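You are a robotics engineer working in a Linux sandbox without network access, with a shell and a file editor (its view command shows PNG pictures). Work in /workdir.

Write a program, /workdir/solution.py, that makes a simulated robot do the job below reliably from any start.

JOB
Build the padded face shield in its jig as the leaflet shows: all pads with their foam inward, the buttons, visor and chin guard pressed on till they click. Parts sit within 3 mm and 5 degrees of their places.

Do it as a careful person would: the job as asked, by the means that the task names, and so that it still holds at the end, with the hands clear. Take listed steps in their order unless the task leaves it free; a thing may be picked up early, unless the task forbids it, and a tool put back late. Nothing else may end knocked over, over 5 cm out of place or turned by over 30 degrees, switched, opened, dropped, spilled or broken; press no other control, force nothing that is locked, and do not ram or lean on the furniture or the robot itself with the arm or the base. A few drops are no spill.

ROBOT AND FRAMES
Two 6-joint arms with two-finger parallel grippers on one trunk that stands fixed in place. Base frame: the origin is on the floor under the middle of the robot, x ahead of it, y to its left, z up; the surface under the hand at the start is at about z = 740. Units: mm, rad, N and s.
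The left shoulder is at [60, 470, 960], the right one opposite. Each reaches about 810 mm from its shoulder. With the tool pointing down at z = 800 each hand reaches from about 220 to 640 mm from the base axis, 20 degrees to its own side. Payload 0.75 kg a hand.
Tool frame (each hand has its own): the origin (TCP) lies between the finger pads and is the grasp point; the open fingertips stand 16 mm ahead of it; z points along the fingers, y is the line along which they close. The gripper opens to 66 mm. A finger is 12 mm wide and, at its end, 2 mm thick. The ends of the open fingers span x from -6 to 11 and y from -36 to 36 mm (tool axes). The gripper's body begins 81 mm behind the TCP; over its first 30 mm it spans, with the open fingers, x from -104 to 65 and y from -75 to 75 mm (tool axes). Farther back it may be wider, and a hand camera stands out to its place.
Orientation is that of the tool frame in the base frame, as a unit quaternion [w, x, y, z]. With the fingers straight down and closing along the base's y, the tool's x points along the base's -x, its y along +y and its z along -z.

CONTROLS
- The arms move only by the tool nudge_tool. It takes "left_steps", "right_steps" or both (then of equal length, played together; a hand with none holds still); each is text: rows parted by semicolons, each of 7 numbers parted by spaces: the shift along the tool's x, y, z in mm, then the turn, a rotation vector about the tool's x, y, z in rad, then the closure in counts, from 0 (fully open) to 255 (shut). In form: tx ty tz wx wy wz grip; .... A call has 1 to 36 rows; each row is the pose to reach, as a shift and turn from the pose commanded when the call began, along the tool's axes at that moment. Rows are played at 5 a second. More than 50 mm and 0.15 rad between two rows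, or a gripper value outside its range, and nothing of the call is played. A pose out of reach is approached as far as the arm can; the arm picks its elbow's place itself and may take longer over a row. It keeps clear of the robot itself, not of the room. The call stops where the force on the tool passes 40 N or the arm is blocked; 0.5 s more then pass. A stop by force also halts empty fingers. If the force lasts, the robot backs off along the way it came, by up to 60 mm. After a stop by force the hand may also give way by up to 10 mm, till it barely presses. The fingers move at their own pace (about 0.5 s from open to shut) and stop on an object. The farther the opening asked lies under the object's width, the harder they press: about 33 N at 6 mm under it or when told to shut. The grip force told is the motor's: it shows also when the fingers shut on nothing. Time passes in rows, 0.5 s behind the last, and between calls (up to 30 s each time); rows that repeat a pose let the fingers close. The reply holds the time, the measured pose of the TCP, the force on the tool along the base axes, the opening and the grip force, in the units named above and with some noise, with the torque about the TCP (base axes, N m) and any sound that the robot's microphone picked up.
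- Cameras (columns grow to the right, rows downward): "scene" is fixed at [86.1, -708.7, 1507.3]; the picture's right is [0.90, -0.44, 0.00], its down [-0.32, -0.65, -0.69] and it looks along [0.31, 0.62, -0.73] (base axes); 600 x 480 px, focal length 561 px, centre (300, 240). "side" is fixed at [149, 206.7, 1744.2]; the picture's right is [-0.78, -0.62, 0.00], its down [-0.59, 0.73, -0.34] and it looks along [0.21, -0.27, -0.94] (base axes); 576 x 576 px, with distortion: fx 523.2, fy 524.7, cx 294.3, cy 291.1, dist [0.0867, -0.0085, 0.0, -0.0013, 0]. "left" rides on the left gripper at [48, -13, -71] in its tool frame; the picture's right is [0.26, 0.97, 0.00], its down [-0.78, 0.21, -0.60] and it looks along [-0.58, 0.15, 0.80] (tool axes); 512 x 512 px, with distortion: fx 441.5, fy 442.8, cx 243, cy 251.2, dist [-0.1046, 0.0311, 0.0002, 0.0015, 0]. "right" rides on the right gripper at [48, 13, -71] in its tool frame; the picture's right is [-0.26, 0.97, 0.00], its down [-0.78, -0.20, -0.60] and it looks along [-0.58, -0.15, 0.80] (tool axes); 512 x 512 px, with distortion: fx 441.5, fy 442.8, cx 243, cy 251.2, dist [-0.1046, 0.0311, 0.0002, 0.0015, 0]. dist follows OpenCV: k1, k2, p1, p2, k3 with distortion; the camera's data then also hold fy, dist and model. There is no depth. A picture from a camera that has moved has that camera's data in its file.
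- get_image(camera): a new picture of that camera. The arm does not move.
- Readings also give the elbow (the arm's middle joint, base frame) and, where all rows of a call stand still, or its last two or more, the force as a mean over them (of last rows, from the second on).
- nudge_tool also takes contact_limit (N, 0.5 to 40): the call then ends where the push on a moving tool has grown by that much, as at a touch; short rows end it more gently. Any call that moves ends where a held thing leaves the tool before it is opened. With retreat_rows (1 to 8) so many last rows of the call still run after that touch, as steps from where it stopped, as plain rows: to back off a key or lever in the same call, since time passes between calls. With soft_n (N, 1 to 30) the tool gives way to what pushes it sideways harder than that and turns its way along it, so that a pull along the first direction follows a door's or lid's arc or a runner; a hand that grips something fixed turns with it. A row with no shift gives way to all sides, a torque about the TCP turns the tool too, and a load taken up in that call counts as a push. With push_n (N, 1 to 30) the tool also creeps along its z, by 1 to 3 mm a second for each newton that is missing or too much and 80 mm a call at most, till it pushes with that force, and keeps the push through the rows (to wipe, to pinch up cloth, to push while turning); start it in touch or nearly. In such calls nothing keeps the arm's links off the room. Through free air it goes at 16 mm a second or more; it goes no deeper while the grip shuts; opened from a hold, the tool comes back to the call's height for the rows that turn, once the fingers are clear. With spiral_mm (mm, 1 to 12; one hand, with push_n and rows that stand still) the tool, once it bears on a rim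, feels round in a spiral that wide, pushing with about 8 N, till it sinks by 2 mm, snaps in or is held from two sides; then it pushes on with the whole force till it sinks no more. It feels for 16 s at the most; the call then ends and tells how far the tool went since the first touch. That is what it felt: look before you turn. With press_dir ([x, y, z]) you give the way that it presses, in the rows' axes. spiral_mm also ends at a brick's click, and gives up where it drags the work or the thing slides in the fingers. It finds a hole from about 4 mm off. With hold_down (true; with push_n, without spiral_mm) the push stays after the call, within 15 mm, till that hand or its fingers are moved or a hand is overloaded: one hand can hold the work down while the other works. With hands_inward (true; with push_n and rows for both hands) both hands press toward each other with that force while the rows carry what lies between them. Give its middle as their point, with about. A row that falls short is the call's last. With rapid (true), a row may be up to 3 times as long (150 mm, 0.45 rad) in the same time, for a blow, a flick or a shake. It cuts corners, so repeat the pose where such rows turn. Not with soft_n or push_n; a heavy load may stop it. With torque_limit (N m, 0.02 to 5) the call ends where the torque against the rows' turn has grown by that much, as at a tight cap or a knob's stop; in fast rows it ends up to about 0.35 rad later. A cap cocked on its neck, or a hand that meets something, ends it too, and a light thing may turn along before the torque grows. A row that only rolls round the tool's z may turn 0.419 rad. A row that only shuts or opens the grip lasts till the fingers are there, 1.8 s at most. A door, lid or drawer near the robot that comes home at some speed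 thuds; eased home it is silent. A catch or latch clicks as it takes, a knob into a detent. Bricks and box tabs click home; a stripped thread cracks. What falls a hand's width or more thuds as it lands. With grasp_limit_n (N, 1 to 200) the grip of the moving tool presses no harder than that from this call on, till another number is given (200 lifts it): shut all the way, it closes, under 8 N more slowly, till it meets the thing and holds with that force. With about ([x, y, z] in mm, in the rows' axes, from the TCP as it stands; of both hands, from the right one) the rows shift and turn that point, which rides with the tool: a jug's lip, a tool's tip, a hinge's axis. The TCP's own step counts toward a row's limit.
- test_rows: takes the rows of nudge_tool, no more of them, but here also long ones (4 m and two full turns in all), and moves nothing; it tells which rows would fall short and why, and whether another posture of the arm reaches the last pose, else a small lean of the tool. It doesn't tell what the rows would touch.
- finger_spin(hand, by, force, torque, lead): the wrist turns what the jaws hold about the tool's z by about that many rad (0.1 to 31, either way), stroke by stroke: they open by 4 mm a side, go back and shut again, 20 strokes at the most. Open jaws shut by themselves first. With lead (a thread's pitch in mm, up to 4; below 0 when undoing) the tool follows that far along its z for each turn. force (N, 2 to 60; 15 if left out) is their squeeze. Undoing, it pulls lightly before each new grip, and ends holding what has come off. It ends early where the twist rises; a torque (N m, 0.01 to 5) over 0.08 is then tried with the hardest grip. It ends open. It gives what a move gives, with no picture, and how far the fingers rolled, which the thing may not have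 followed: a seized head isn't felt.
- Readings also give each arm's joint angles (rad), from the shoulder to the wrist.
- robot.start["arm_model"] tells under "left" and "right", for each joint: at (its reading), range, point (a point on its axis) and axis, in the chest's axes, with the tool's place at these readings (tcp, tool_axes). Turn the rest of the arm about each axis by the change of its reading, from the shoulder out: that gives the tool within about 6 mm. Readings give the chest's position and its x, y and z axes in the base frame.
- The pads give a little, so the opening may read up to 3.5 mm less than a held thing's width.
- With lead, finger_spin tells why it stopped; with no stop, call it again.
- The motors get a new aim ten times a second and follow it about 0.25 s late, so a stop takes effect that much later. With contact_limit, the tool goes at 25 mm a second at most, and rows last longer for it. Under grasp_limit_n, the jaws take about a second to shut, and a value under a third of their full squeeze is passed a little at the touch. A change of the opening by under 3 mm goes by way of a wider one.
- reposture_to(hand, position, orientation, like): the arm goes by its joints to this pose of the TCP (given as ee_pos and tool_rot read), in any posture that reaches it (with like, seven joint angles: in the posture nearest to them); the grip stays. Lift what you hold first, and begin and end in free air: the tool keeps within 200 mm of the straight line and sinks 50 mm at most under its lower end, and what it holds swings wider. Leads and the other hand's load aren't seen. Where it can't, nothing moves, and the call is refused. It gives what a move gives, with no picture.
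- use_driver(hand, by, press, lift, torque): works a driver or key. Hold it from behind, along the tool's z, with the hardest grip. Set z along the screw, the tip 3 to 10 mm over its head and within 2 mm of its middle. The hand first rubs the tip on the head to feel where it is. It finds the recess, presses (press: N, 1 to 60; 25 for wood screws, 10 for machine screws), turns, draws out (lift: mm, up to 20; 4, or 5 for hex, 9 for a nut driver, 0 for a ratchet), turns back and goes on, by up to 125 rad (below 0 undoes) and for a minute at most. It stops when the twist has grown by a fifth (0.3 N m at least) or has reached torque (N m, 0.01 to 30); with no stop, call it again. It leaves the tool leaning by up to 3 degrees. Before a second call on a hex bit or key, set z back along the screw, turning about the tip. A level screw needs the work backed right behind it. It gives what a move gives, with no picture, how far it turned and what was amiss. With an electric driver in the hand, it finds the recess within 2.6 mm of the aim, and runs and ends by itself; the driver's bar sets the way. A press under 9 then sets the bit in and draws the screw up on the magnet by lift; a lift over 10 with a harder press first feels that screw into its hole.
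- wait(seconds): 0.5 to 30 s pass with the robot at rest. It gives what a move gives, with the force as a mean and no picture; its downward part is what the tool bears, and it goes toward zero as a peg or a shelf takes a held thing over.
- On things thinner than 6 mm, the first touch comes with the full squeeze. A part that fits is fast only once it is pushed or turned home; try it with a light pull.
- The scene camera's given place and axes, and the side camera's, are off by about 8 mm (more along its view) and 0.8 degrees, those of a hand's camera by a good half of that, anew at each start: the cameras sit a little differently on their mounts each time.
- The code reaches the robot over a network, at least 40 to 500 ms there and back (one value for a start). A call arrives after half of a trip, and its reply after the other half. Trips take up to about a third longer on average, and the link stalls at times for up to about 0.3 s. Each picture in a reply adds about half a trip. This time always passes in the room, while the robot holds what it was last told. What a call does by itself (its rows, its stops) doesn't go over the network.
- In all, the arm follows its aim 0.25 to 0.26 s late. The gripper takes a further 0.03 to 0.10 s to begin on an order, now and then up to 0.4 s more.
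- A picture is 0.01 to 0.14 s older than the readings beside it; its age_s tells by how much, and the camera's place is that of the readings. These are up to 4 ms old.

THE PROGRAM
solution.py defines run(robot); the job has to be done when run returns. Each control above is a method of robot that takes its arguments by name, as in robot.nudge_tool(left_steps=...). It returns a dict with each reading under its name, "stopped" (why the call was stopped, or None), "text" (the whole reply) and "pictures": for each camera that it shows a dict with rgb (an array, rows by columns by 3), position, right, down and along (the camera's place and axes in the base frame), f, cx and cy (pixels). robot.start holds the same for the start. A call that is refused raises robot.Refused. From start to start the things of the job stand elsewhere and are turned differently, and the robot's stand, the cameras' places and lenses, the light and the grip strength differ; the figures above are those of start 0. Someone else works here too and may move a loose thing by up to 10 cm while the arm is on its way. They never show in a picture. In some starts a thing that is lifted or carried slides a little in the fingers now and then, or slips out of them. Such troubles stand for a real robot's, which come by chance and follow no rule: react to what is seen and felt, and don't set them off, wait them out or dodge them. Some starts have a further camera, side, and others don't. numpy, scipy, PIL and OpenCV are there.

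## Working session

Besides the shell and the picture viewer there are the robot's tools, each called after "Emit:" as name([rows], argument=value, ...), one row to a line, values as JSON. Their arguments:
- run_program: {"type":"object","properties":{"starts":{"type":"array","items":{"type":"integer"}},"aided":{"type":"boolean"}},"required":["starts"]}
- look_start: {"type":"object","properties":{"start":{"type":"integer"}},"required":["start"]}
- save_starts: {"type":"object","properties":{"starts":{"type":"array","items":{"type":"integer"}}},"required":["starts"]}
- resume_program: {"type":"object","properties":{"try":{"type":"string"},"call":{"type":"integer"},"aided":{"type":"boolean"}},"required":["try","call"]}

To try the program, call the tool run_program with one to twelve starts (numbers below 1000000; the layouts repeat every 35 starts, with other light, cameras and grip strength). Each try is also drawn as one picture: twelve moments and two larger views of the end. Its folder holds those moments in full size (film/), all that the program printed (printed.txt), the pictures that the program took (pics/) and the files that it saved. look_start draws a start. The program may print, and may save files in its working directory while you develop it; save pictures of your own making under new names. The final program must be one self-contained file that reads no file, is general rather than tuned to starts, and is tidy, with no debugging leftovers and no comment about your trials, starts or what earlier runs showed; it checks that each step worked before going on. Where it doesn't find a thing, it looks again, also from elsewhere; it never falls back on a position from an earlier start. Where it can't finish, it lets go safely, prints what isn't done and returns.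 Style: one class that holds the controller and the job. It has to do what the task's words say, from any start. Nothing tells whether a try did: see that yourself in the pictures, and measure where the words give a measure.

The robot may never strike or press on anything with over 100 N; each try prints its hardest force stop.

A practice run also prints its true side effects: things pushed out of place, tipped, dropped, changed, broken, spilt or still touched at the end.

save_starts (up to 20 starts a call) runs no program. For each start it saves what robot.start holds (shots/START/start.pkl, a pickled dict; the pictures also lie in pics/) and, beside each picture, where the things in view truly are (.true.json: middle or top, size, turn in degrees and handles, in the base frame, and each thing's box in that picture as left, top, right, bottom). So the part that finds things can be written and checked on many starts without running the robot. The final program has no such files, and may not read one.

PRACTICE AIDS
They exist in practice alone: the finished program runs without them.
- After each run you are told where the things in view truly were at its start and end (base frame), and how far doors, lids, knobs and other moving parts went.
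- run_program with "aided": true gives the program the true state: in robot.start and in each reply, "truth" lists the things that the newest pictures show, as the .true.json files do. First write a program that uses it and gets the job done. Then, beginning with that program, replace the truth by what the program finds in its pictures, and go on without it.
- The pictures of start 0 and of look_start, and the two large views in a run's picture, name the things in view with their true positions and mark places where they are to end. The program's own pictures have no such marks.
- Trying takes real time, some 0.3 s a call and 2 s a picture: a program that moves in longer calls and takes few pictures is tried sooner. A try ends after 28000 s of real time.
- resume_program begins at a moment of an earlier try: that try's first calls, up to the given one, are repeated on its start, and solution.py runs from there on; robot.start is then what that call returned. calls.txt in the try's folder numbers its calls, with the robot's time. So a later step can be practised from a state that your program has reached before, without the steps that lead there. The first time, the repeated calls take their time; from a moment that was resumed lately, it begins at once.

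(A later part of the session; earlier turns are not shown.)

```bash
cd /workdir && ls && wc -l src/* && cat tools/mk.sh && cat src/a_head.py src/b_solids.py src/c_parts.py
```

```text
old
pics
runs
shots
solution.py
src
start0
tools
v
  100 src/a_head.py
  122 src/b_solids.py
  163 src/c_parts.py
  129 src/d_arm.py
  168 src/e_vision.py
  143 src/f_find.py
  398 src/g_class.py
  123 src/h_plan.py
   99 src/h_survey.py
  168 src/i_hand.py
  107 src/j_job.py
    4 src/z_run.py
 1724 total
#!/bin/bash
# usage: mk.sh [dev files...]  -> solution.py
cd /workdir; cat src/[a-y]*.py > solution.py
if [ $# -eq 0 ]; then cat src/z_run.py >> solution.py; else for f in "$@"; do cat tools/$f.py >> solution.py; done; fi
python3 -c "import ast;ast.parse(open('solution.py').read())"
"""Builds the padded face shield in its jig with two arms and their hand cameras.

The arms are soft and their readings are off, so everything is measured in pictures: models of the
parts are fitted to the edges that the hand cameras see, and one Kalman filter holds the errors of
the arms and cameras together with the poses of the parts.  Lengths are in mm, angles in rad.
"""

import contextlib
import functools
import itertools
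from types import SimpleNamespace as Record

import cv2
import numpy as np
from scipy import ndimage
from scipy.spatial import ConvexHull, cKDTree
from scipy.spatial.transform import Rotation

TABLE = 740.0


# ---------------------------------------------------------------- poses (4 x 4, single or stacked)

def pose(position=(0, 0, 0), axes=np.eye(3)):
    stack = np.broadcast_shapes(np.shape(position)[:-1], np.shape(axes)[:-2])
    matrix = np.zeros(stack + (4, 4))
    matrix[..., :3, :3], matrix[..., :3, 3], matrix[..., 3, 3] = axes, position, 1
    return matrix


def shift(x, y, z):
    return pose(np.stack(np.broadcast_arrays(x, y, z), -1))


def turn(axis, angle):
    """A pure turn about axis 0, 1 or 2."""
    i, j = (axis + 1) % 3, (axis + 2) % 3
    matrix = np.tile(np.eye(4), np.shape(angle) + (1, 1))
    matrix[..., i, i] = matrix[..., j, j] = np.cos(angle)
    matrix[..., j, i], matrix[..., i, j] = np.sin(angle), -np.sin(angle)
    return matrix


def flat(x, y, z=0.0, yaw=0.0):
    return shift(x, y, z) @ turn(2, yaw)


def inverse(matrix):
    axes = np.swapaxes(matrix[..., :3, :3], -1, -2)
    return pose(-(axes @ matrix[..., :3, 3:])[..., 0], axes)


def twist(vector):
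    """The pose given by a shift and a rotation vector."""
    vector = np.array(vector, float)
    axes = Rotation.from_rotvec(vector[..., 3:].reshape(-1, 3)).as_matrix()
    return pose(vector[..., :3], axes.reshape(vector.shape[:-1] + (3, 3)))


def untwist(matrix):
    turns = Rotation.from_matrix(matrix[..., :3, :3].reshape(-1, 3, 3)).as_rotvec()
    return np.concatenate([matrix[..., :3, 3], turns.reshape(matrix.shape[:-2] + (3,))], -1)


def adjoint(matrix):
    """Takes a small twist about this pose to the frame that the pose is given in."""
    axes = matrix[:3, :3]
    return np.block([[axes, np.cross(matrix[:3, 3], axes.T).T], [np.zeros((3, 3)), axes]])


def carry(matrix, points):
    """Rows of points, moved by a pose."""
    axes = np.swapaxes(matrix[..., :3, :3], -1, -2)
    return np.asarray(points, float) @ axes + matrix[..., None, :3, 3]


def heading(matrix):
    return np.arctan2(matrix[..., 1, 0], matrix[..., 0, 0])


def tilt(matrix):
    return np.arccos(np.clip(matrix[..., 2, 2], -1, 1))


def norm(vector):
    return np.linalg.norm(vector, axis=-1)


def unit(vector):
    return vector / (norm(vector)[..., None] + 1e-12)


def dot(a, b):
    return np.einsum("...i,...i", a, b)


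def grid(*axes):
    return np.stack(np.meshgrid(*axes, indexing="ij"), -1)


# ---------------------------------------------------------------- solids made of convex pieces

COLOURS = {"wood": (190, 150, 95), "board": (205, 203, 185), "blue": (25, 50, 105),
           "green": (25, 105, 35), "red": (140, 22, 18), "yellow": (170, 140, 15),
           "orange": (190, 85, 20), "black": (28, 28, 28), "white": (190, 182, 165),
           "finger": (22, 17, 8), "glass": (135, 125, 100)}
PAINTS = list(COLOURS)
WOOD, BOARD, BLACK, WHITE, FINGER, GLASS = map(
    PAINTS.index, ("wood", "board", "black", "white", "finger", "glass"))


def block(low, high, bevel=0.0):
    """Corner points of a box with bevelled edges."""
    middle, half = np.add(low, high) / 2, np.subtract(high, low) / 2
    signs = np.array(list(itertools.product((-1, 1), repeat=3)))
    insets = bevel * (1 - np.eye(3)) if bevel else np.zeros((1, 3))
    return np.vstack([middle + signs * (half - inset) for inset in insets])


def bar(start, end, width, bottom, top, bevel=0.55):
    """A box that stands on the line between two points of the plane."""
    along = np.subtract(end, start)
    place = flat(*start, 0, np.arctan2(along[1], along[0]))
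    return carry(place, block((0, -width / 2, bottom), (norm(along), width / 2, top), bevel))


def lathe(middle, profile, sides=20):
    """A round piece from (radius, height) pairs."""
    angles = np.arange(sides) * 2 * np.pi / sides
    return np.array([(middle[0] + r * np.cos(a), middle[1] + r * np.sin(a), z)
                     for r, z in profile for a in angles])


def arc(radii, heights, half_angle, count, centre=0.0):
    """A wall of straight pieces along an arc that bulges toward +x."""
    angles = np.linspace(-half_angle, half_angle, count + 1)
    return [np.array([(centre + r * np.cos(a), r * np.sin(a), z)
                      for r, z, a in itertools.product(radii, heights, ends)])
            for ends in zip(angles, angles[1:])]


def mirrored(pieces):
    return list(pieces) + [piece * (1, -1, 1) for piece in pieces]


def thinned(points, spacing):
    return points[np.unique(np.round(points / spacing), axis=0, return_index=True)[1]]


def convex(points):
    """Corners and planes of the points' hull, the plane of the largest face first."""
    hull = ConvexHull(points)
    a, b, c = points[hull.simplices.T]
    planes, face = np.unique(hull.equations.round(5), axis=0, return_inverse=True)
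    areas = np.bincount(face.ravel(), norm(np.cross(b - a, c - a)))
    return Record(corners=points[hull.vertices], planes=planes[np.argsort(-areas)])


def hull_edges(points, spacing):
    """Rows of: a point on an edge of the hull, the edge's way, the normals of its two faces."""
    hull, rows = ConvexHull(points), []
    normals = hull.equations[:, :3]
    for i, k in itertools.product(range(len(normals)), range(3)):
        j = hull.neighbors[i, k]
        if j > i and normals[i] @ normals[j] < 0.9999:
            a, b = points[np.delete(hull.simplices[i], k)]
            count, way = max(1, round(norm(b - a) / spacing)), unit(b - a)
            rows += [(a + (b - a) * (n + 0.5) / count, way, normals[i], normals[j])
                     for n in range(count)]
    return np.array(rows)


def solid(spacing, lowest_edge=-np.inf, **painted):
    """A model from lists of convex pieces, each under the name of its paint."""
    pieces = [piece for group in painted.values() for piece in group]
    paints = np.array([PAINTS.index(paint) for paint, group in painted.items() for _ in group])
    planes = [convex(piece).planes for piece in pieces]
    middles = np.array([(piece.min(0) + piece.max(0)) / 2 for piece in pieces])
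    edges = [hull_edges(piece, spacing) for piece in pieces]
    edge_paints, edges = np.repeat(paints, [len(rows) for rows in edges]), np.vstack(edges)
    used = edges[:, 0, 2] > lowest_edge
    return Record(pieces=pieces, paints=paints, middles=middles, hull=convex(np.vstack(pieces)),
                  radii=np.array([norm(p - middle).max() for p, middle in zip(pieces, middles)]),
                  planes=np.array([np.resize(p, (max(map(len, planes)), 4)) for p in planes], "f4"),
                  points=edges[used, 0], ways=edges[used, 1], faces=edges[used, 2:],
                  edge_paints=edge_paints[used], cloud=thinned(edges[:, 0], 1.3 * spacing))


def cast(bodies, rays):
    """Depth, paint and index of the first body on each ray; bodies: (solid, pose in the camera)."""
    depth, ways = np.full(len(rays), np.inf), unit(rays)
    paint, owner = np.zeros(len(rays), int), np.full(len(rays), -1)
    for index, (body, place) in enumerate(bodies):
        middles = carry(place, body.middles)
        ray, piece = np.nonzero(ways @ middles.T > np.sqrt(np.maximum(
            dot(middles, middles) - body.radii ** 2, 0)) - 1e3 * (norm(middles) < body.radii))
        planes = (body.planes @ inverse(place)).astype("f4").T
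        for some in (planes[:, :6], planes) if len(ray) else ():
            (x, y, z, outside), (u, v, w) = some.take(piece, 2), rays.T.astype("f4").take(ray, 1)
            slope = x * u + y * v + z * w
            crossing = -outside / np.where(slope == 0, 1e-9, slope)
            enter = np.where(slope < 0, crossing, 0).max(0)
            hits = enter < np.minimum(np.where(slope < 0, np.inf, crossing).min(0), depth[ray])
            hits = np.flatnonzero(hits)[np.argsort(-enter[hits])]
            ray, piece, enter = ray[hits], piece[hits], enter[hits]
        if len(ray):
            depth[ray], paint[ray], owner[ray] = enter, body.paints[piece], index
    return depth, paint, owner


def distance_to(shape, places, cloud, cap=30.0):
    """How near the cloud of points comes to a convex shape, at each of its places."""
    corners = carry(places, shape.corners)
    low, high = corners.min(1) - cap, corners.max(1) + cap
    cloud = cloud[((cloud > low.min(0)) & (cloud < high.max(0))).all(1)]
    i, j = np.nonzero(((cloud > low[:, None]) & (cloud < high[:, None])).all(2))
    local = np.einsum("nk,nkj->nj", cloud[j] - places[i, :3, 3], places[i, :3, :3])
    least = np.full(len(places), cap)
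    np.minimum.at(least, i, (local @ shape.planes[:, :3].T + shape.planes[:, 3]).max(1))
    return least


# ---------------------------------------------------------------- the jig and the parts

PLATE = 8.0                       # thickness of the jig's plate
RADIUS = 96.4                     # of the frame's channel and the chin guard
PIN, BEND, BROW = np.array([(-68.0, 72.0), (33.9, 72.0), (76.0, 30.0)])
DIAGONAL = (BEND + BROW) / 2
STRAP_BACK = -37.9
CLIP_ROOF = 13.9                  # the height in a pad at which it rests on the band


def jig_solid():
    def guide(x, y, yaw):
        profile = ((0, 0), (0, 3.2), (2.8, 7.4), (8.7, 7.4), (8.7, 0))
        points = [(a, b, z) for a, z in profile for b in (-6.9, 6.9)]
        return carry(flat(x, y, PLATE, yaw), points)

    support = block((-115.4, 21.15, PLATE), (-99.7, 28.85, PLATE + 7.8), 1.3)
    return solid(2.0, lowest_edge=3.0, board=[block((-122.5, -110, 0), (122.5, 110, PLATE), 1.5)],
                 red=[guide(103.7, 0, 0)]
                 + mirrored([guide(-37.5, 74.5, np.pi / 2), guide(-77.9, 72, np.pi), support]))


def nubs(middle, way, top):
    """The two stops on a band between which a pad sits."""
    return [bar(middle + side * 7.9 * unit(way), middle + side * 11.8 * unit(way), 3.3, top - 1,
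                top + 2.8) for side in (-1, 1)]


def frame_solid():
    def strut(start, angle):
        return bar(start, (4 + 94.4 * np.cos(angle), 94.4 * np.sin(angle)), 3.6, 0, 8.1)

    half = [bar((-54.4, 72), BEND, 3.3, 0, 16), bar(PIN, (-52.4, 72), 3.3, 0, 7.8),
            bar(BEND, BROW, 3.3, 0, 16), *nubs(DIAGONAL, BROW - BEND, 16),
            *nubs(np.array([4.0, 72.0]), BEND - PIN, 16), strut(BEND, 1.177), strut(BROW, 0.394),
            lathe(PIN, ((6.5, 0), (7.3, 0.8), (7.3, 7), (6.5, 7.8))),
            lathe(PIN, ((2.8, 3), (2.8, 25.6), (1.6, 26.8)), 12),
            carry(flat(4, 0, 0, 1.221), block((RADIUS - 3.6, 1.35, 0), (RADIUS + 3.7, 4.2, 11.2)))]
    channel = [piece for radii, top in (((-3.6, -2.6), 17.3), ((2.4, 3.5), 13.4), ((-3, 3), 3))
               for piece in arc(np.add(radii, RADIUS), (0, top), 1.221, 10, 4)]
    brow = [bar(BROW * (1, -1), BROW, 3.3, 0, 16), *nubs(BROW * (1, 0), BROW * (0, 1), 16)]
    return solid(2.0, blue=mirrored(half) + brow + channel)


def strap_solid():
    ring, bend = np.array([0.0, 72.0]), np.array([STRAP_BACK, 33.0])
    half = [bar(ring + 5 * unit(bend - ring), bend, 3.2, 0, 11.8), lathe(ring, ((7.3, 0), (7.3, 12)))]
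    back = [bar(bend * (1, -1), bend, 3.2, 0, 11.8), *nubs(bend * (1, 0), ring, 11.8)]
    return solid(1.5, green=mirrored(half) + back)


def pad_solid(half_length, paint):
    """The clip's middle is the origin; the foam is on the +y side."""
    clip = [block((-6.8, -3.9, CLIP_ROOF), (6.8, 3.9, 17.6), 0.45),
            *mirrored([block((-6.8, 1.9, 4), (6.8, 3.9, 16))])]
    foam = [block((-half_length, 3.9, 0), (half_length, 14, 17), 2.05)]
    return solid(1.0, white=clip, **{paint: foam})


def button_solid():
    return solid(1.0, red=[lathe((0, 0), ((8.5, 0), (8.5, 12), (7.7, 12.8)), 40)])


def visor_solid():
    return solid(3.0, glass=arc((95.4, 96.6), (-0.3, 160.3), 1.222, 30, -RADIUS))


def guard_solid():
    return solid(1.5, orange=arc((RADIUS - 3.86, RADIUS + 3.86), (0, 14.9), 0.733, 6, -RADIUS))


def grips(spots, height, lowest, spins=(0,)):
    """Ways to hold a part. Spots: x, y, the yaw of the fingers' plane, the width, the opening, a cost.

    The fingers lean about their closing line, pass through the spot at this height and end just
    above the lowest level. A round part may be held at any of the spins about its axis.
    """
    rows = np.array([(*spot, flip, lean) for spot in spots for flip in (0, np.pi)
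                     for lean in np.radians(np.arange(-49, 50, 7))])
    x, y, yaw, width, opening, cost, flip, lean = rows.T
    beyond = (height - lowest - 5 * np.abs(np.sin(lean))) / np.cos(lean)
    tools = flat(x, y, height, yaw + flip) @ turn(1, np.pi + lean) @ shift(-3, 0, beyond - 16)
    return Record(tools=turn(2, np.array(spins))[:, None] @ tools, width=width, opening=opening,
                  cost=cost + (lean / 0.6) ** 2)


def on_arc(angles, radius, width, opening):
    return [(radius * np.cos(a) - RADIUS, radius * np.sin(a), a + np.pi / 2, width, opening,
             3 * a * a)
            for a in angles]


def both_sides(spots):
    return spots + [(x, -y, -yaw, *rest) for x, y, yaw, *rest in spots]


def kind(body, paint, area, count=1, landmark=False, in_view=0.8, **handling):
    """Area: about how much of its paint shows from above. Landmarks are tracked in every picture."""
    return Record(solid=body, paint=paint, area=area, count=count, landmark=landmark,
                  in_view=in_view, **handling)


def pad_kind(half_length, paint, count):
    spots = [(0, 5, 0, 18, 30, 0), (0, 11.5, np.pi / 2, 2 * half_length, 2 * half_length + 12, 2)]
    return kind(pad_solid(half_length, paint), paint, 28 * half_length, count,
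                grips=grips(spots, 11, 4), keys=[(-7, 0, 3), (7, 0, 3)])


def part_kinds():
    """For each kind: its model, how it may be held, and the points that have to meet their places."""
    frame_spots = both_sides([(x, 72, 0, 3.3, 18, 1) for x in (-16, 4, 20)]
                             + [(*DIAGONAL, -np.pi / 4, 3.3, 14, 0)]) + [(76, 0, np.pi / 2, 3.3, 14, 0)]
    strap_spots = both_sides([(-20, 51.4, 0.8, 3.2, 18, 1), (STRAP_BACK, 0, np.pi / 2, 3.2, 18, 0)])[:3]
    return {
        "jig": kind(jig_solid(), "board", 45000, landmark=True, in_view=0.6),
        "frame": kind(frame_solid(), "blue", 4000, landmark=True, grips=grips(frame_spots, 10, 3),
                      keys=[(104, 0, 0), (-68, 72, 0), (-68, -72, 0)]),
        "strap": kind(strap_solid(), "green", 1400, landmark=True, in_view=0.9,
                      grips=grips(strap_spots, 8, 2),
                      keys=[(0, 72, 0), (0, -72, 0), (STRAP_BACK, 0, 0)]),
        "button": kind(button_solid(), "red", 330, 2, keys=[(0, 0, 0)],
                       grips=grips([(0, 0, 0, 17, 30, 0)], 8, 2.5, np.arange(6) * np.pi / 6)),
        "wide pad": pad_kind(18, "black", 4),
        "temple pad": pad_kind(12, "yellow", 2),
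        "visor": kind(visor_solid(), "glass", 11000,
                      grips=grips(on_arc(np.linspace(-0.9, 0.9, 7), 96, 1.5, 22), 150, 141),
                      keys=[(0, 0, 0), (-63, 90, 0), (-63, -90, 0)]),
        "chin guard": kind(guard_solid(), "orange", 1900, in_view=0.9,
                           grips=grips(on_arc(np.linspace(-0.61, 0.61, 6), 95.7, 7.7, 22), 9, 2.5),
                           keys=[(0, 0, 0), (-25, 64, 0), (-25, -64, 0)])}


def leaflet_steps():
    """Each part with what it sits on, and its pose there.

    Gate: the height above that pose at which it has to be in line to go on.
    Snap: the most force that a part which snaps on may be given.
    Rub: how far it is pushed to and fro to find its place between two stops.
    Cants: poses from which it falls into place when it is let go; they lengthen the arm's reach.
    """
    def seat(name, base, place, gate, snap=0, rub=0, doubt=0.6, hover=18, play=2.2, cants=()):
        return Record(name=name, base=base, place=place, gate=gate, snap=snap, rub=rub, doubt=doubt,
                      hover=hover, play=play, cants=[np.eye(4), *cants], part=None)

    def pad(name, base, band, middle, yaw):
        corners = {end: shift(6.8 * end, 0, CLIP_ROOF) for end in (-1, 1)}
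        cants = [corner @ turn(1, end * angle) @ inverse(corner)
                 for end, corner in corners.items() for angle in (0.09, 0.18, 0.27)]
        return seat(name, base, flat(*middle, band - CLIP_ROOF, yaw), 9.9, rub=2.5, cants=cants)

    return [seat("frame", "jig", shift(-1.5, 0, PLATE), 7.4, doubt=1.3),
            seat("strap", "frame", shift(PIN[0], 0, 7.8), 19, play=5),
            *[seat("button", "frame", shift(PIN[0], side * PIN[1], 19.8), 7, 16) for side in (1, -1)],
            pad("wide pad", "frame", 16, (BROW[0], 0), np.pi / 2),
            pad("wide pad", "frame", 16, DIAGONAL, 3 * np.pi / 4),
            pad("wide pad", "frame", 16, DIAGONAL * (1, -1), np.pi / 4),
            pad("wide pad", "strap", 11.8, (STRAP_BACK, 0), -np.pi / 2),
            pad("temple pad", "frame", 16, (4, 72), np.pi),
            pad("temple pad", "frame", 16, (4, -72), 0),
            seat("visor", "frame", shift(4 + RADIUS, 0, 3), 14.3, 28, hover=43),
            seat("chin guard", "visor", shift(0, 0, 152), 8, 28)]
```

```bash
cd /workdir && cat src/d_arm.py src/e_vision.py src/f_find.py
```

```text
# ---------------------------------------------------------------- the arms

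UPPER_ARM, FOREARM, HAND = np.array([60.0, 0.0, 300.0]), 300.0, 200.0
FULL_REACH = 601.0                # of the wrist from the shoulder
FINGERTIPS = shift(3, 0, 13)      # where the fingers bear on a part, in the tool frame
CLOSURES = ((0, 10, 19, 35, 50, 66), (255, 220, 180, 120, 60, 0))   # opening against counts
OPEN, SHUT = 66.0, 0.0
SHELF = (183.0, 833.0)            # x and z of the front edge of the robot's body
JOINT_LIMITS = np.array([3.05, 1.22, 2.9, 3.05, 2.19, 3.05])
STIFFNESS = np.array([200, 330, 300, 30, 45, 15]) * 1000.0          # N mm per rad

# What the filter holds for an arm, and how far each entry may be off.
OFFSETS, SAG, BASE, FLANGE, DRIFT, MOUNT = (slice(a, b) for a, b in itertools.pairwise(
    (0, 6, 9, 15, 21, 27, 33)))
DRIFT_SPREAD = np.repeat((0.7, 0.004), 3)
ARM_SPREAD = np.r_[[0.04] * 6, [0.012] * 3, np.repeat((3, 0.006, 1.5, 0.01), 3), DRIFT_SPREAD,
                   3.2, 3.2, 6.5, [0.005] * 3]


def shoulder(side):
    """Side is -1 for the left arm and 1 for the right."""
    return np.array([60.0, -470.0 * side, 960.0])


def forward(side, joints):
    """The poses of the forearm (at the wrist) and of the tool."""
    waist, lift, elbow, roll, pitch, spin = np.moveaxis(joints, -1, 0)
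    forearm = (pose(shoulder(side)) @ turn(2, side * waist) @ turn(1, lift) @ pose(UPPER_ARM)
               @ turn(1, elbow) @ shift(0, 0, FOREARM))
    wrist = turn(2, side * roll) @ turn(1, pitch) @ turn(2, side * spin)
    return forearm, forearm @ wrist @ shift(0, 0, HAND)


def wrist_from_shoulder(side, tools):
    return tools[..., :3, 3] - HAND * tools[..., :3, 2] - shoulder(side)


def backward(side, tools):
    """The joints for tool poses; one out of reach is approached as far as it can be."""
    wrist = wrist_from_shoulder(side, tools)
    far, upper = np.clip(norm(wrist), 60, FULL_REACH), norm(UPPER_ARM)
    crook = np.arctan2(UPPER_ARM[0], UPPER_ARM[2])
    waist = np.arctan2(wrist[..., 1], wrist[..., 0])
    lift = (np.arctan2(norm(wrist[..., :2]), wrist[..., 2]) - crook
            - np.arccos((upper ** 2 + far ** 2 - FOREARM ** 2) / (2 * upper * far)))
    elbow = crook + np.arccos((far ** 2 - upper ** 2 - FOREARM ** 2) / (2 * upper * FOREARM))
    rest = inverse(turn(2, waist) @ turn(1, lift + elbow)) @ tools
    return np.stack([side * waist, lift, elbow, side * np.arctan2(rest[..., 1, 2], rest[..., 0, 2]),
                     tilt(rest), side * np.arctan2(rest[..., 2, 1], -rest[..., 2, 0])], -1)


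def levers(joints):
    """How hard the arm's own weight turns each joint."""
    lift, elbow, pitch = joints[..., 1], joints[..., 2], joints[..., 4]
    hand = np.sin(lift + elbow + pitch)
    fore = np.sin(lift + elbow) + 0.4 * hand
    return np.stack([np.sin(lift + 0.2) + 0.7 * fore, fore, hand], -1) @ np.eye(6)[[1, 2, 4]]


def joint_errors(errors, joints):
    """How far the true joints lie from their readings: offsets, and sag under the arm's weight."""
    return errors[..., OFFSETS] + errors[..., SAG] @ np.eye(6)[[1, 2, 4]] * levers(joints)


def droop(joints):
    """How far each joint would rest from its aim if it had no friction."""
    hanging = np.sin(joints[1] + joints[2]) * np.sin(joints[3]) * np.sin(joints[4])
    return np.array([0, 2 + 14 * levers(joints)[1], 8, -10 * hanging, 0, 0]) / 1000


def stiction(joints):
    """How far short of that friction lets each joint stop."""
    return np.array([2.8, 3.3 + 9.8 * abs(levers(joints)[1]), 7, 2, 3.4, 2]) / 1000


def aim_for(joints, change):
    """The aim that turns the joints by this much, against their friction and the arm's weight."""
    band = stiction(joints + change)
    share = np.interp(abs(change) / band, (0, 0.016, 0.075, 0.2, 0.6, 2), (0, 0.48, 0.68, 0.8, 0.92, 1))
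    return joints + change + np.sign(change) * share * band - droop(joints + change)


def give(side, joints, force):
    """How far beyond their places the joints must aim for the fingertips to exert this force."""
    tips = (forward(side, joints + 1e-4 * np.eye(7, 6, -1))[1] @ FINGERTIPS)[:, :3, 3]
    return (tips[1:] - tips[0]) / 1e-4 @ force / STIFFNESS


def strain(side, tools, joints):
    """How awkward each posture is; infinite where the arm should not go."""
    far = norm(wrist_from_shoulder(side, tools))
    waist, lift, elbow, roll, pitch, spin = np.moveaxis(joints, -1, 0)
    allowed = ((far < 598) & (abs(waist) < 1.9) & (lift > -1.5) & (lift < 1.215) & (elbow < 2.7)
               & (abs(roll) < 1.6) & (pitch > 0.3) & (pitch < 2.1) & (abs(spin) < 2.92))
    cost = ((np.maximum(far - 560, 0) / 32) ** 2 + (np.maximum(0.8 - pitch, 0) / 0.4) ** 2
            + (np.maximum(lift - 1.13, 0) / 0.035) ** 2 + (roll / 1.5) ** 2
            + (np.maximum(abs(spin) - 2.6, 0) / 0.3) ** 2)
    return np.where(allowed, cost, np.inf)


def finger_pieces(opening, margin=0.0):
    """The two fingers, each a wedge."""
    sections = ((16, (-1.85 - margin, 8.15 + margin), (0, 1.6 + margin / 2)),
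                (-60, (-28.1 - margin, 23.6 + margin), (7, 33.85 + margin)))
    return mirrored([np.array([(x, opening / 2 + y, z) for z, xs, ys in sections
                               for x in xs for y in ys])])


@functools.lru_cache(maxsize=None)
def fingers_solid(opening):
    return solid(1.5, finger=finger_pieces(opening))


@functools.lru_cache(maxsize=None)
def finger_shapes(opening):
    return [convex(piece) for piece in finger_pieces(opening, 1.5)]


HAND_SHAPES = [convex(block(*corners)) for corners in (
    ((-104, -35, -111), (65, 35, -81)), ((-35, -75, -111), (40, 75, -62)),
    ((38, -28, -81), (60, 28, -62)), ((-60, -50, -230), (45, 50, -111)))]
FOREARM_SHAPE = convex(block((-35, -45, -FOREARM), (35, 45, 20)))
HAND_CLOUD = np.vstack([hull_edges(shape.corners, 20)[:, 0]
                        for shape in HAND_SHAPES + finger_shapes(OPEN)])
HAND_SOLID = solid(50, finger=[shape.corners for shape in HAND_SHAPES])
FOREARM_SOLID = solid(50, finger=[FOREARM_SHAPE.corners])
FOREARM_CLOUD = hull_edges(FOREARM_SHAPE.corners, 25)[:, 0]


# ---------------------------------------------------------------- fitting models to pictures

def tones(rgb):
    """Two colour ratios and the brightness, as logarithms: light and shade change them little."""
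    red, green, blue = np.moveaxis(np.log(rgb + 12), -1, 0)
    return np.stack([red - green, blue - green, 0.3 * green], -1)


def tone_steps():
    """The step in tone where one paint shows against another; none where such edges mislead."""
    steps = TONES[:, None] - TONES
    steps[:, FINGER] = steps[WHITE, [BLACK, WOOD]] = steps[GLASS] = 0
    steps[GLASS, [WOOD, BOARD]] = (-0.11, 0.08, -0.08)
    return steps


TONES = tones(np.array(list(COLOURS.values()), float))
TONE_STEPS = tone_steps()
BLOOM = 0.3                       # pixels by which a whole outline may look too wide or too narrow


def read_view(picture):
    rgb = picture["rgb"].astype("f4")
    return Record(rgb=rgb, tones=tones(cv2.GaussianBlur(rgb, (0, 0), 1.2)),
                  size=np.array(rgb.shape[1::-1]), centre=np.array([picture["cx"], picture["cy"]]),
                  focal=np.array([picture["f"], picture.get("fy", picture["f"])]),
                  lens=np.array(picture.get("dist", [0] * 5), float))


def pixels(view, xy):
    """Where rays (x, y, 1) of the camera fall in its picture."""
    x, y = xy[..., 0], xy[..., 1]
    k1, k2, p1, p2, k3 = view.lens
    square = np.minimum(x * x + y * y, 1.5)
    gain = 1 + square * (k1 + square * (k2 + square * k3))
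    return view.centre + view.focal * np.stack(
        [x * gain + 2 * p1 * x * y + p2 * (square + 2 * x * x),
         y * gain + 2 * p2 * x * y + p1 * (square + 2 * y * y)], -1)


def project(view, points, border=4):
    """The rays to points of the camera's frame, and which of them lie in the picture."""
    xy = points[..., :2] / np.maximum(points[..., 2:], 1)
    spots = pixels(view, xy)
    return xy, (points[..., 2] > 15) & ((spots > border) & (spots < view.size - 1 - border)).all(-1)


def rays(xy):
    return np.concatenate([xy, np.ones(xy.shape[:-1] + (1,))], -1)


def sample(image, spots):
    return cv2.remap(image, spots.astype("f4"), None, cv2.INTER_LINEAR,
                     borderMode=cv2.BORDER_REPLICATE)


def outline(view, body, place, others):
    """Points where the body should show against another paint.

    With each come its outward normal in the picture, the step in tone that is expected there, and
    how many pixels it moves along the normal for each entry of a small twist of the body.
    """
    facing = np.einsum("nik,nk->ni", body.faces, body.points - inverse(place)[:3, 3])
    index = np.flatnonzero(facing[:, 0] * facing[:, 1] < 0)
    points = carry(place, body.points[index])
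    xy, inside = project(view, points)
    index, points, xy = index[inside], points[inside], xy[inside]
    planes = np.cross(points, body.ways[index] @ place[:3, :3].T)
    planes *= np.sign(dot(planes, body.faces[index].sum(1) @ place[:3, :3].T))[:, None]
    normals, far, own = unit(planes[:, :2]), points[:, 2], body.edge_paints[index]
    beside = np.vstack([xy + normals * step / view.focal[0] for step in (2, -1, 0.3)])
    depth, paint, owner = (a.reshape(3, -1) for a in cast([(body, place)] + others, rays(beside)))
    steps = TONE_STEPS[own, paint[0]]
    glass = own == GLASS
    grazing = (abs(depth[1] - far) * view.focal[0] / far > 3.5) & ~glass
    keep = (((depth[0] > far - 1.5) | (owner[0] == 0)) & (paint[1] == own) & (owner[1] == 0) & ~grazing
            & (paint[2] == paint[0]) & (depth[2] > far - 3) & (norm(steps) > 0.12))
    pull = np.c_[normals, -dot(normals, xy)] * (view.focal[0] / far[:, None]) @ place[:3, :3]
    slopes = np.c_[pull, np.cross(body.points[index], pull)]
    return Record(xy=xy[keep], normals=normals[keep], slopes=slopes[keep],
                  steps=steps[keep], faint=(glass & (paint[0] != WOOD))[keep])


def likeness(steps, expected):
    """How much of the expected step in tone there is in each step; little in a far greater one."""
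    size = norm(expected)
    return np.minimum(dot(steps, expected) / size ** 2, 3.2 - norm(steps) / size)


def slide(view, line, reach):
    """The shift in the picture, up to the reach, at which the outline fits best."""
    some = slice(None, None, max(1, len(line.xy) // 200))
    spots, normals = pixels(view, line.xy[some]), line.normals[some]
    span = 2.0 * np.arange(-(reach // 2), reach // 2 + 1)
    shifts = grid(span, span).reshape(-1, 2)
    inner, outer = (sample(view.tones, (spots + side * normals)[:, None] + shifts)
                    for side in (-2.5, 2.5))
    score = np.clip(likeness(inner - outer, line.steps[some, None]), -0.3, 0.8).mean(0)
    return shifts[np.argmax(score * (1 - 0.15 * (norm(shifts) / reach) ** 2))]


def find_edges(view, line, reach):
    """How many pixels outside each point of the outline the edge lies, and whether there is one."""
    span = np.arange(-reach - 3, reach + 3.01, 0.5)
    across = line.xy[:, None] + line.normals[:, None] * span[:, None] / view.focal[0]
    profiles = sample(view.rgb, pixels(view, across))
    level = tones(profiles)
    drops, span = likeness(level[:, 4:-8] - level[:, 8:-4], line.steps[:, None]), span[6:-6]
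    best = np.argmax(np.minimum(drops, 1.2) * (1 - 0.4 * (span / (reach + 1)) ** 2), 1)
    rows = np.arange(len(best))
    window = profiles[rows[:, None], best[:, None] + np.arange(13)]
    inner, outer = window[:, :3].mean(1), window[:, -3:].mean(1)
    shading = (9 * np.eye(3) + 0.09 * inner[:, :, None] * inner[:, None]
               + 0.003 * outer[:, :, None] * outer[:, None])
    weights = np.linalg.solve(shading, (outer - inner)[..., None])[..., 0]
    contrast = dot(weights, outer - inner) + 1e-9
    blend = dot(window[:, 2:-2] - inner[:, None], weights[:, None]) / contrast[:, None]
    offsets = span[best] + 0.5 * (0.5 - np.clip(blend, -0.1, 1.1)).sum(1)
    alike = np.minimum(drops[rows, best], likeness(tones(inner) - tones(outer), line.steps))
    return offsets, (alike > 0.2) & (contrast > 30)


def fit(view, body, expected, spread, others, found=np.zeros(6)):
    """Fits a body to the picture's edges, from its expected pose and that pose's covariance.

    Gives the twist found, what the edges tell about it, and the share of the outline that was seen;
    None where too little of the body is in view.
    """
    line = outline(view, body, expected @ twist(found), others)
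    if len(line.xy) < 12:
        return None
    trust = np.linalg.inv(spread + np.diag(np.repeat((1e-4, 1e-8), 3)))
    doubt = np.sqrt(np.percentile(dot(line.slopes @ spread, line.slopes), 90))
    reaches = [r for r in (16, 10, 6) if r < 4 * doubt] + [4, 3, 2]
    if doubt > 2.5:
        moved = line.normals @ slide(view, line, min(3.5 * doubt, 80))
        found = found + np.linalg.solve(9 * trust + line.slopes.T @ line.slopes, line.slopes.T @ moved)
    for reach in reaches:
        if found.any():
            line = outline(view, body, expected @ twist(found), others)
        if len(line.xy) < 12:
            return None
        offsets, seen = find_edges(view, line, reach)
        misfit = offsets
        for width in (reach / 2, reach / 3, max(reach / 5, 0.6)):
            weights = seen / (1 + (misfit / width) ** 2) / max(0.7, reach / 4) ** 2
            common = weights / (weights.sum() + BLOOM ** -2)
            weighted = weights[:, None] * (line.slopes - common @ line.slopes)
            told = weighted.T @ line.slopes
            change = np.linalg.solve(told + trust, weighted.T @ offsets - trust @ found)
            misfit = offsets - line.slopes @ change
            misfit -= common @ misfit
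        found = untwist(twist(found) @ twist(change))
    close, surprise = seen & (abs(misfit) < 1.2), found @ trust @ found
    share = close.sum() / max(12, (close | ~line.faint).sum())
    return Record(twist=found, told=told, pull=(told + trust) @ found, share=share,
                  count=close.sum(), surprise=surprise, line=line,
                  good=bool(share > 0.55 and close.sum() >= 12 and surprise < 40))


def best_fit(view, body, expected, spread, others, tries):
    """The best of several fits, each but the first begun at a pose drawn from the covariance."""
    starts = np.random.default_rng(0).multivariate_normal(np.zeros(6), spread, tries, method="eigh")
    starts[0] = 0
    fits = filter(None, (fit(view, body, expected, spread, others, start) for start in starts))
    return max(fits, key=lambda found: found.count * found.share ** 2, default=None)


# ---------------------------------------------------------------- finding things in pictures

# The tones in which each paint may show, less the tone of the table's wood.
TONE_RANGES = {"wood": ((-0.25, -0.3, -0.2), (0.15, 0.2, 0.15)),
               "board": ((-0.3, 0.14, -0.01), (-0.07, 0.5, 0.3)),
               "blue": ((-3, 0.5, -1), (0.3, 2, 0)),
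               "green": ((-3, -1.5, -0.5), (-0.22, 0.14, 0.02)),
               "red": ((0.3, -0.6, -0.7), (2, 0.45, -0.03)),
               "yellow": ((-0.2, -2.5, -0.25), (0.15, -0.28, 0.15)),
               "orange": ((0.15, -2.5, -0.4), (0.62, 0.15, 0)),
               "black": ((-0.35, 0, -0.7), (0.1, 0.5, -0.17)),
               "white": ((-0.3, 0.1, -0.05), (-0.06, 0.5, 0.3)),
               "glass": ((-0.28, -0.05, -0.16), (-0.07, 0.35, -0.01))}
PITCH, SIDE = 0.0045, 300         # a chart is a picture drawn anew on a square grid of rays
SEARCH = np.diag(np.square((3, 3, 3, 0.04, 0.04, 0.06)))    # how far a match in it may be off
ZONE = (170, -660), (830, 540)    # the corners of the part of the table that is searched


def chart_rays(low=(0, 0), high=(SIDE, SIDE)):
    return rays((grid(*map(np.arange, low, high)) - SIDE / 2) * PITCH)


def chart_cells(points):
    """Where points of the camera's frame fall in its chart."""
    return np.round(points[..., :2] / np.maximum(points[..., 2:], 30) / PITCH + SIDE / 2).astype(int)


def widened(mask, cells):
    return cv2.dilate(mask.astype("u1"), np.ones((2 * cells + 1,) * 2, "u1")) > 0


def draw(bodies, low=(0, 0), high=(SIDE, SIDE)):
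    """The paint that should show in each cell of a part of the chart."""
    ways = chart_rays(low, high)
    return cast(bodies, ways.reshape(-1, 3))[1].reshape(ways.shape[:2])


def read_chart(view, bodies):
    """Where each paint may show, which cells the robot hides, and what the known bodies explain."""
    xy, inside = project(view, 100 * chart_rays())
    inside[[0, -1]] = inside[:, [0, -1]] = False
    seen = sample(view.tones, pixels(view, xy))
    woody = inside & (abs(seen - TONES[WOOD]) < (0.17, 0.28, 0.25)).all(-1)
    seen = seen - (np.median(seen[woody], 0) if woody.any() else TONES[WOOD])
    expected = draw(bodies)
    clear = inside & ~widened(expected == FINGER, 3)
    shows = {PAINTS.index(paint): clear & ((seen > low) & (seen < high)).all(-1)
             for paint, (low, high) in TONE_RANGES.items()}
    shows[WOOD] &= ~(shows[BOARD] | shows[BLACK] | shows[GLASS] & ~widened(expected == GLASS, 4))
    explained = shows[WOOD] | clear & widened((expected != WOOD) & (expected != GLASS), 4)
    specks = cv2.medianBlur(explained.astype("u1"), 5) == 0
    return Record(shows=shows, clear=clear, expected=expected, explained=explained,
                  free=widened(~widened(specks, 7), 6))


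def on_level(eye, cells, height):
    """Where the rays through cells of the chart meet a level."""
    ways = rays((np.array(cells) - SIDE / 2) * PITCH) @ eye[:3, :3].T
    return eye[:3, 3] + ways * (height - eye[2, 3]) / np.minimum(ways[..., 2:], -0.1)


def match(evidence, body, eye, place):
    """Shifts a resting body to where it agrees best with the evidence for its paints."""
    seen = inverse(eye) @ place
    corners = chart_cells(carry(seen, body.hull.corners))
    low, high = corners.min(0), corners.max(0) + 1
    paints, reach = draw([(body, seen)], low, high), (high - low).max() // 2
    size, middle = (high - low + 2 * reach)[::-1], (low + high - 1)[::-1] / 2
    scores = sum(cv2.matchTemplate(cv2.getRectSubPix(evidence[paint], size.tolist(), middle.tolist()),
                                   (paints == paint).astype("f4"), cv2.TM_CCORR)
                 / np.sqrt((paints == paint).sum() + 1) for paint in set(body.paints))
    moved = np.array(np.unravel_index(scores.argmax(), scores.shape)) - reach
    ends = on_level(eye, middle[::-1] + np.outer((0, 1), moved), carry(place, body.middles)[:, 2].mean())
    return scores.max(), pose(ends[1] - ends[0]) @ place


def best_match(evidence, body, eye, middle):
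    """The pose of a body that rests near this point and agrees best with the evidence."""
    centre = pose(body.middles.mean(0) * (1, 1, 0))
    places = flat(*middle, TABLE, np.arange(18) * np.pi / 9) @ inverse(centre)
    for kept, angle in ((4, 0.12), (2, 0.04), (1, 0)):
        best = sorted((match(evidence, body, eye, place) for place in places), key=lambda m: -m[0])
        places = [place @ centre @ turn(2, change) @ inverse(centre)
                  for _, place in best[:kept] for change in (-angle, 0, angle)]
    return places[0]


def blobs(chart, mask, kind, eye):
    """The patches of a mask that lie on the table, free of clutter, and are about a thing's size."""
    _, labels, stats, middles = cv2.connectedComponentsWithStats(cv2.medianBlur(mask.astype("u1"), 3))
    middles = on_level(eye, middles[:, ::-1], TABLE + kind.solid.middles[:, 2].mean())
    sizes = stats[:, cv2.CC_STAT_AREA] * (norm(middles - eye[:3, 3]) * PITCH) ** 2 / kind.area
    inside = ((middles[:, :2] > ZONE[0]) & (middles[:, :2] < ZONE[1])).all(1)
    for label in np.flatnonzero((inside & (sizes > 0.25) & (sizes < 4))[1:]) + 1:
        blob = labels == label
        ring = widened(blob, 7) & ~widened(blob, 3) & chart.clear
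        if chart.explained[ring].sum() > 0.5 * ring.sum():
            yield blob, middles[label, :2]


def sightings(view, chart, kind, eye, others):
    """Poses at which the picture shows things of a kind where none was expected.

    With each comes whether enough of the thing is seen to be sure of it.
    """
    body, paint = kind.solid, PAINTS.index(kind.paint)
    evidence = {p: ((chart.clear & ~widened(chart.expected == p, 3)) * (2 * chart.shows[p] - 1)
                    ).astype("f4") for p in set(body.paints)}
    taken = np.zeros((SIDE, SIDE), bool)
    for blob, middle in blobs(chart, evidence[paint] > 0, kind, eye):
        if taken[blob].any():
            continue
        place = best_match(evidence, body, eye, middle)
        found = fit(view, body, inverse(eye) @ place, SEARCH, others)
        if found and found.good:
            place = place @ twist(found.twist)
            shown = draw([(body, inverse(eye) @ place)])
            own, whole = shown == paint, widened(shown != WOOD, 2)
            if (evidence[paint][own] > 0).sum() > 0.55 * chart.clear[own].sum() and whole[blob].mean() > 0.7:
                taken |= whole
                yield place, found.share > 0.75 and chart.clear[own].mean() > kind.in_view


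# ---------------------------------------------------------------- the map of what else stands there

MAP = grid(np.arange(190, 950, 15), np.arange(-700, 560, 15), TABLE + np.arange(0, 281, 20))
ROOF = grid(np.arange(210, 900, 25), np.arange(-690, 520, 25), [TABLE + 165]).reshape(-1, 3)


def clutter_points(tops):
    """Points on whatever may stand on the table, from the levels above which it was seen to be free.

    Things are taken to rise from their near edge no more steeply than the leaflet, which leans back.
    """
    tops = ndimage.grey_closing(ndimage.grey_opening(tops, 2), 3)
    rows = np.arange(len(tops))[:, None]
    behind = rows - np.maximum.accumulate(np.where(tops == TABLE, rows, -1))
    tops = np.minimum(tops, TABLE + np.where(behind > rows, 0, 10 + 26 * behind))
    lowest = ndimage.grey_erosion(tops, 3)
    levels = MAP[..., 2]
    return MAP[(levels > TABLE) & (levels <= tops[..., None]) & (levels > lowest[..., None] - 20)]
```

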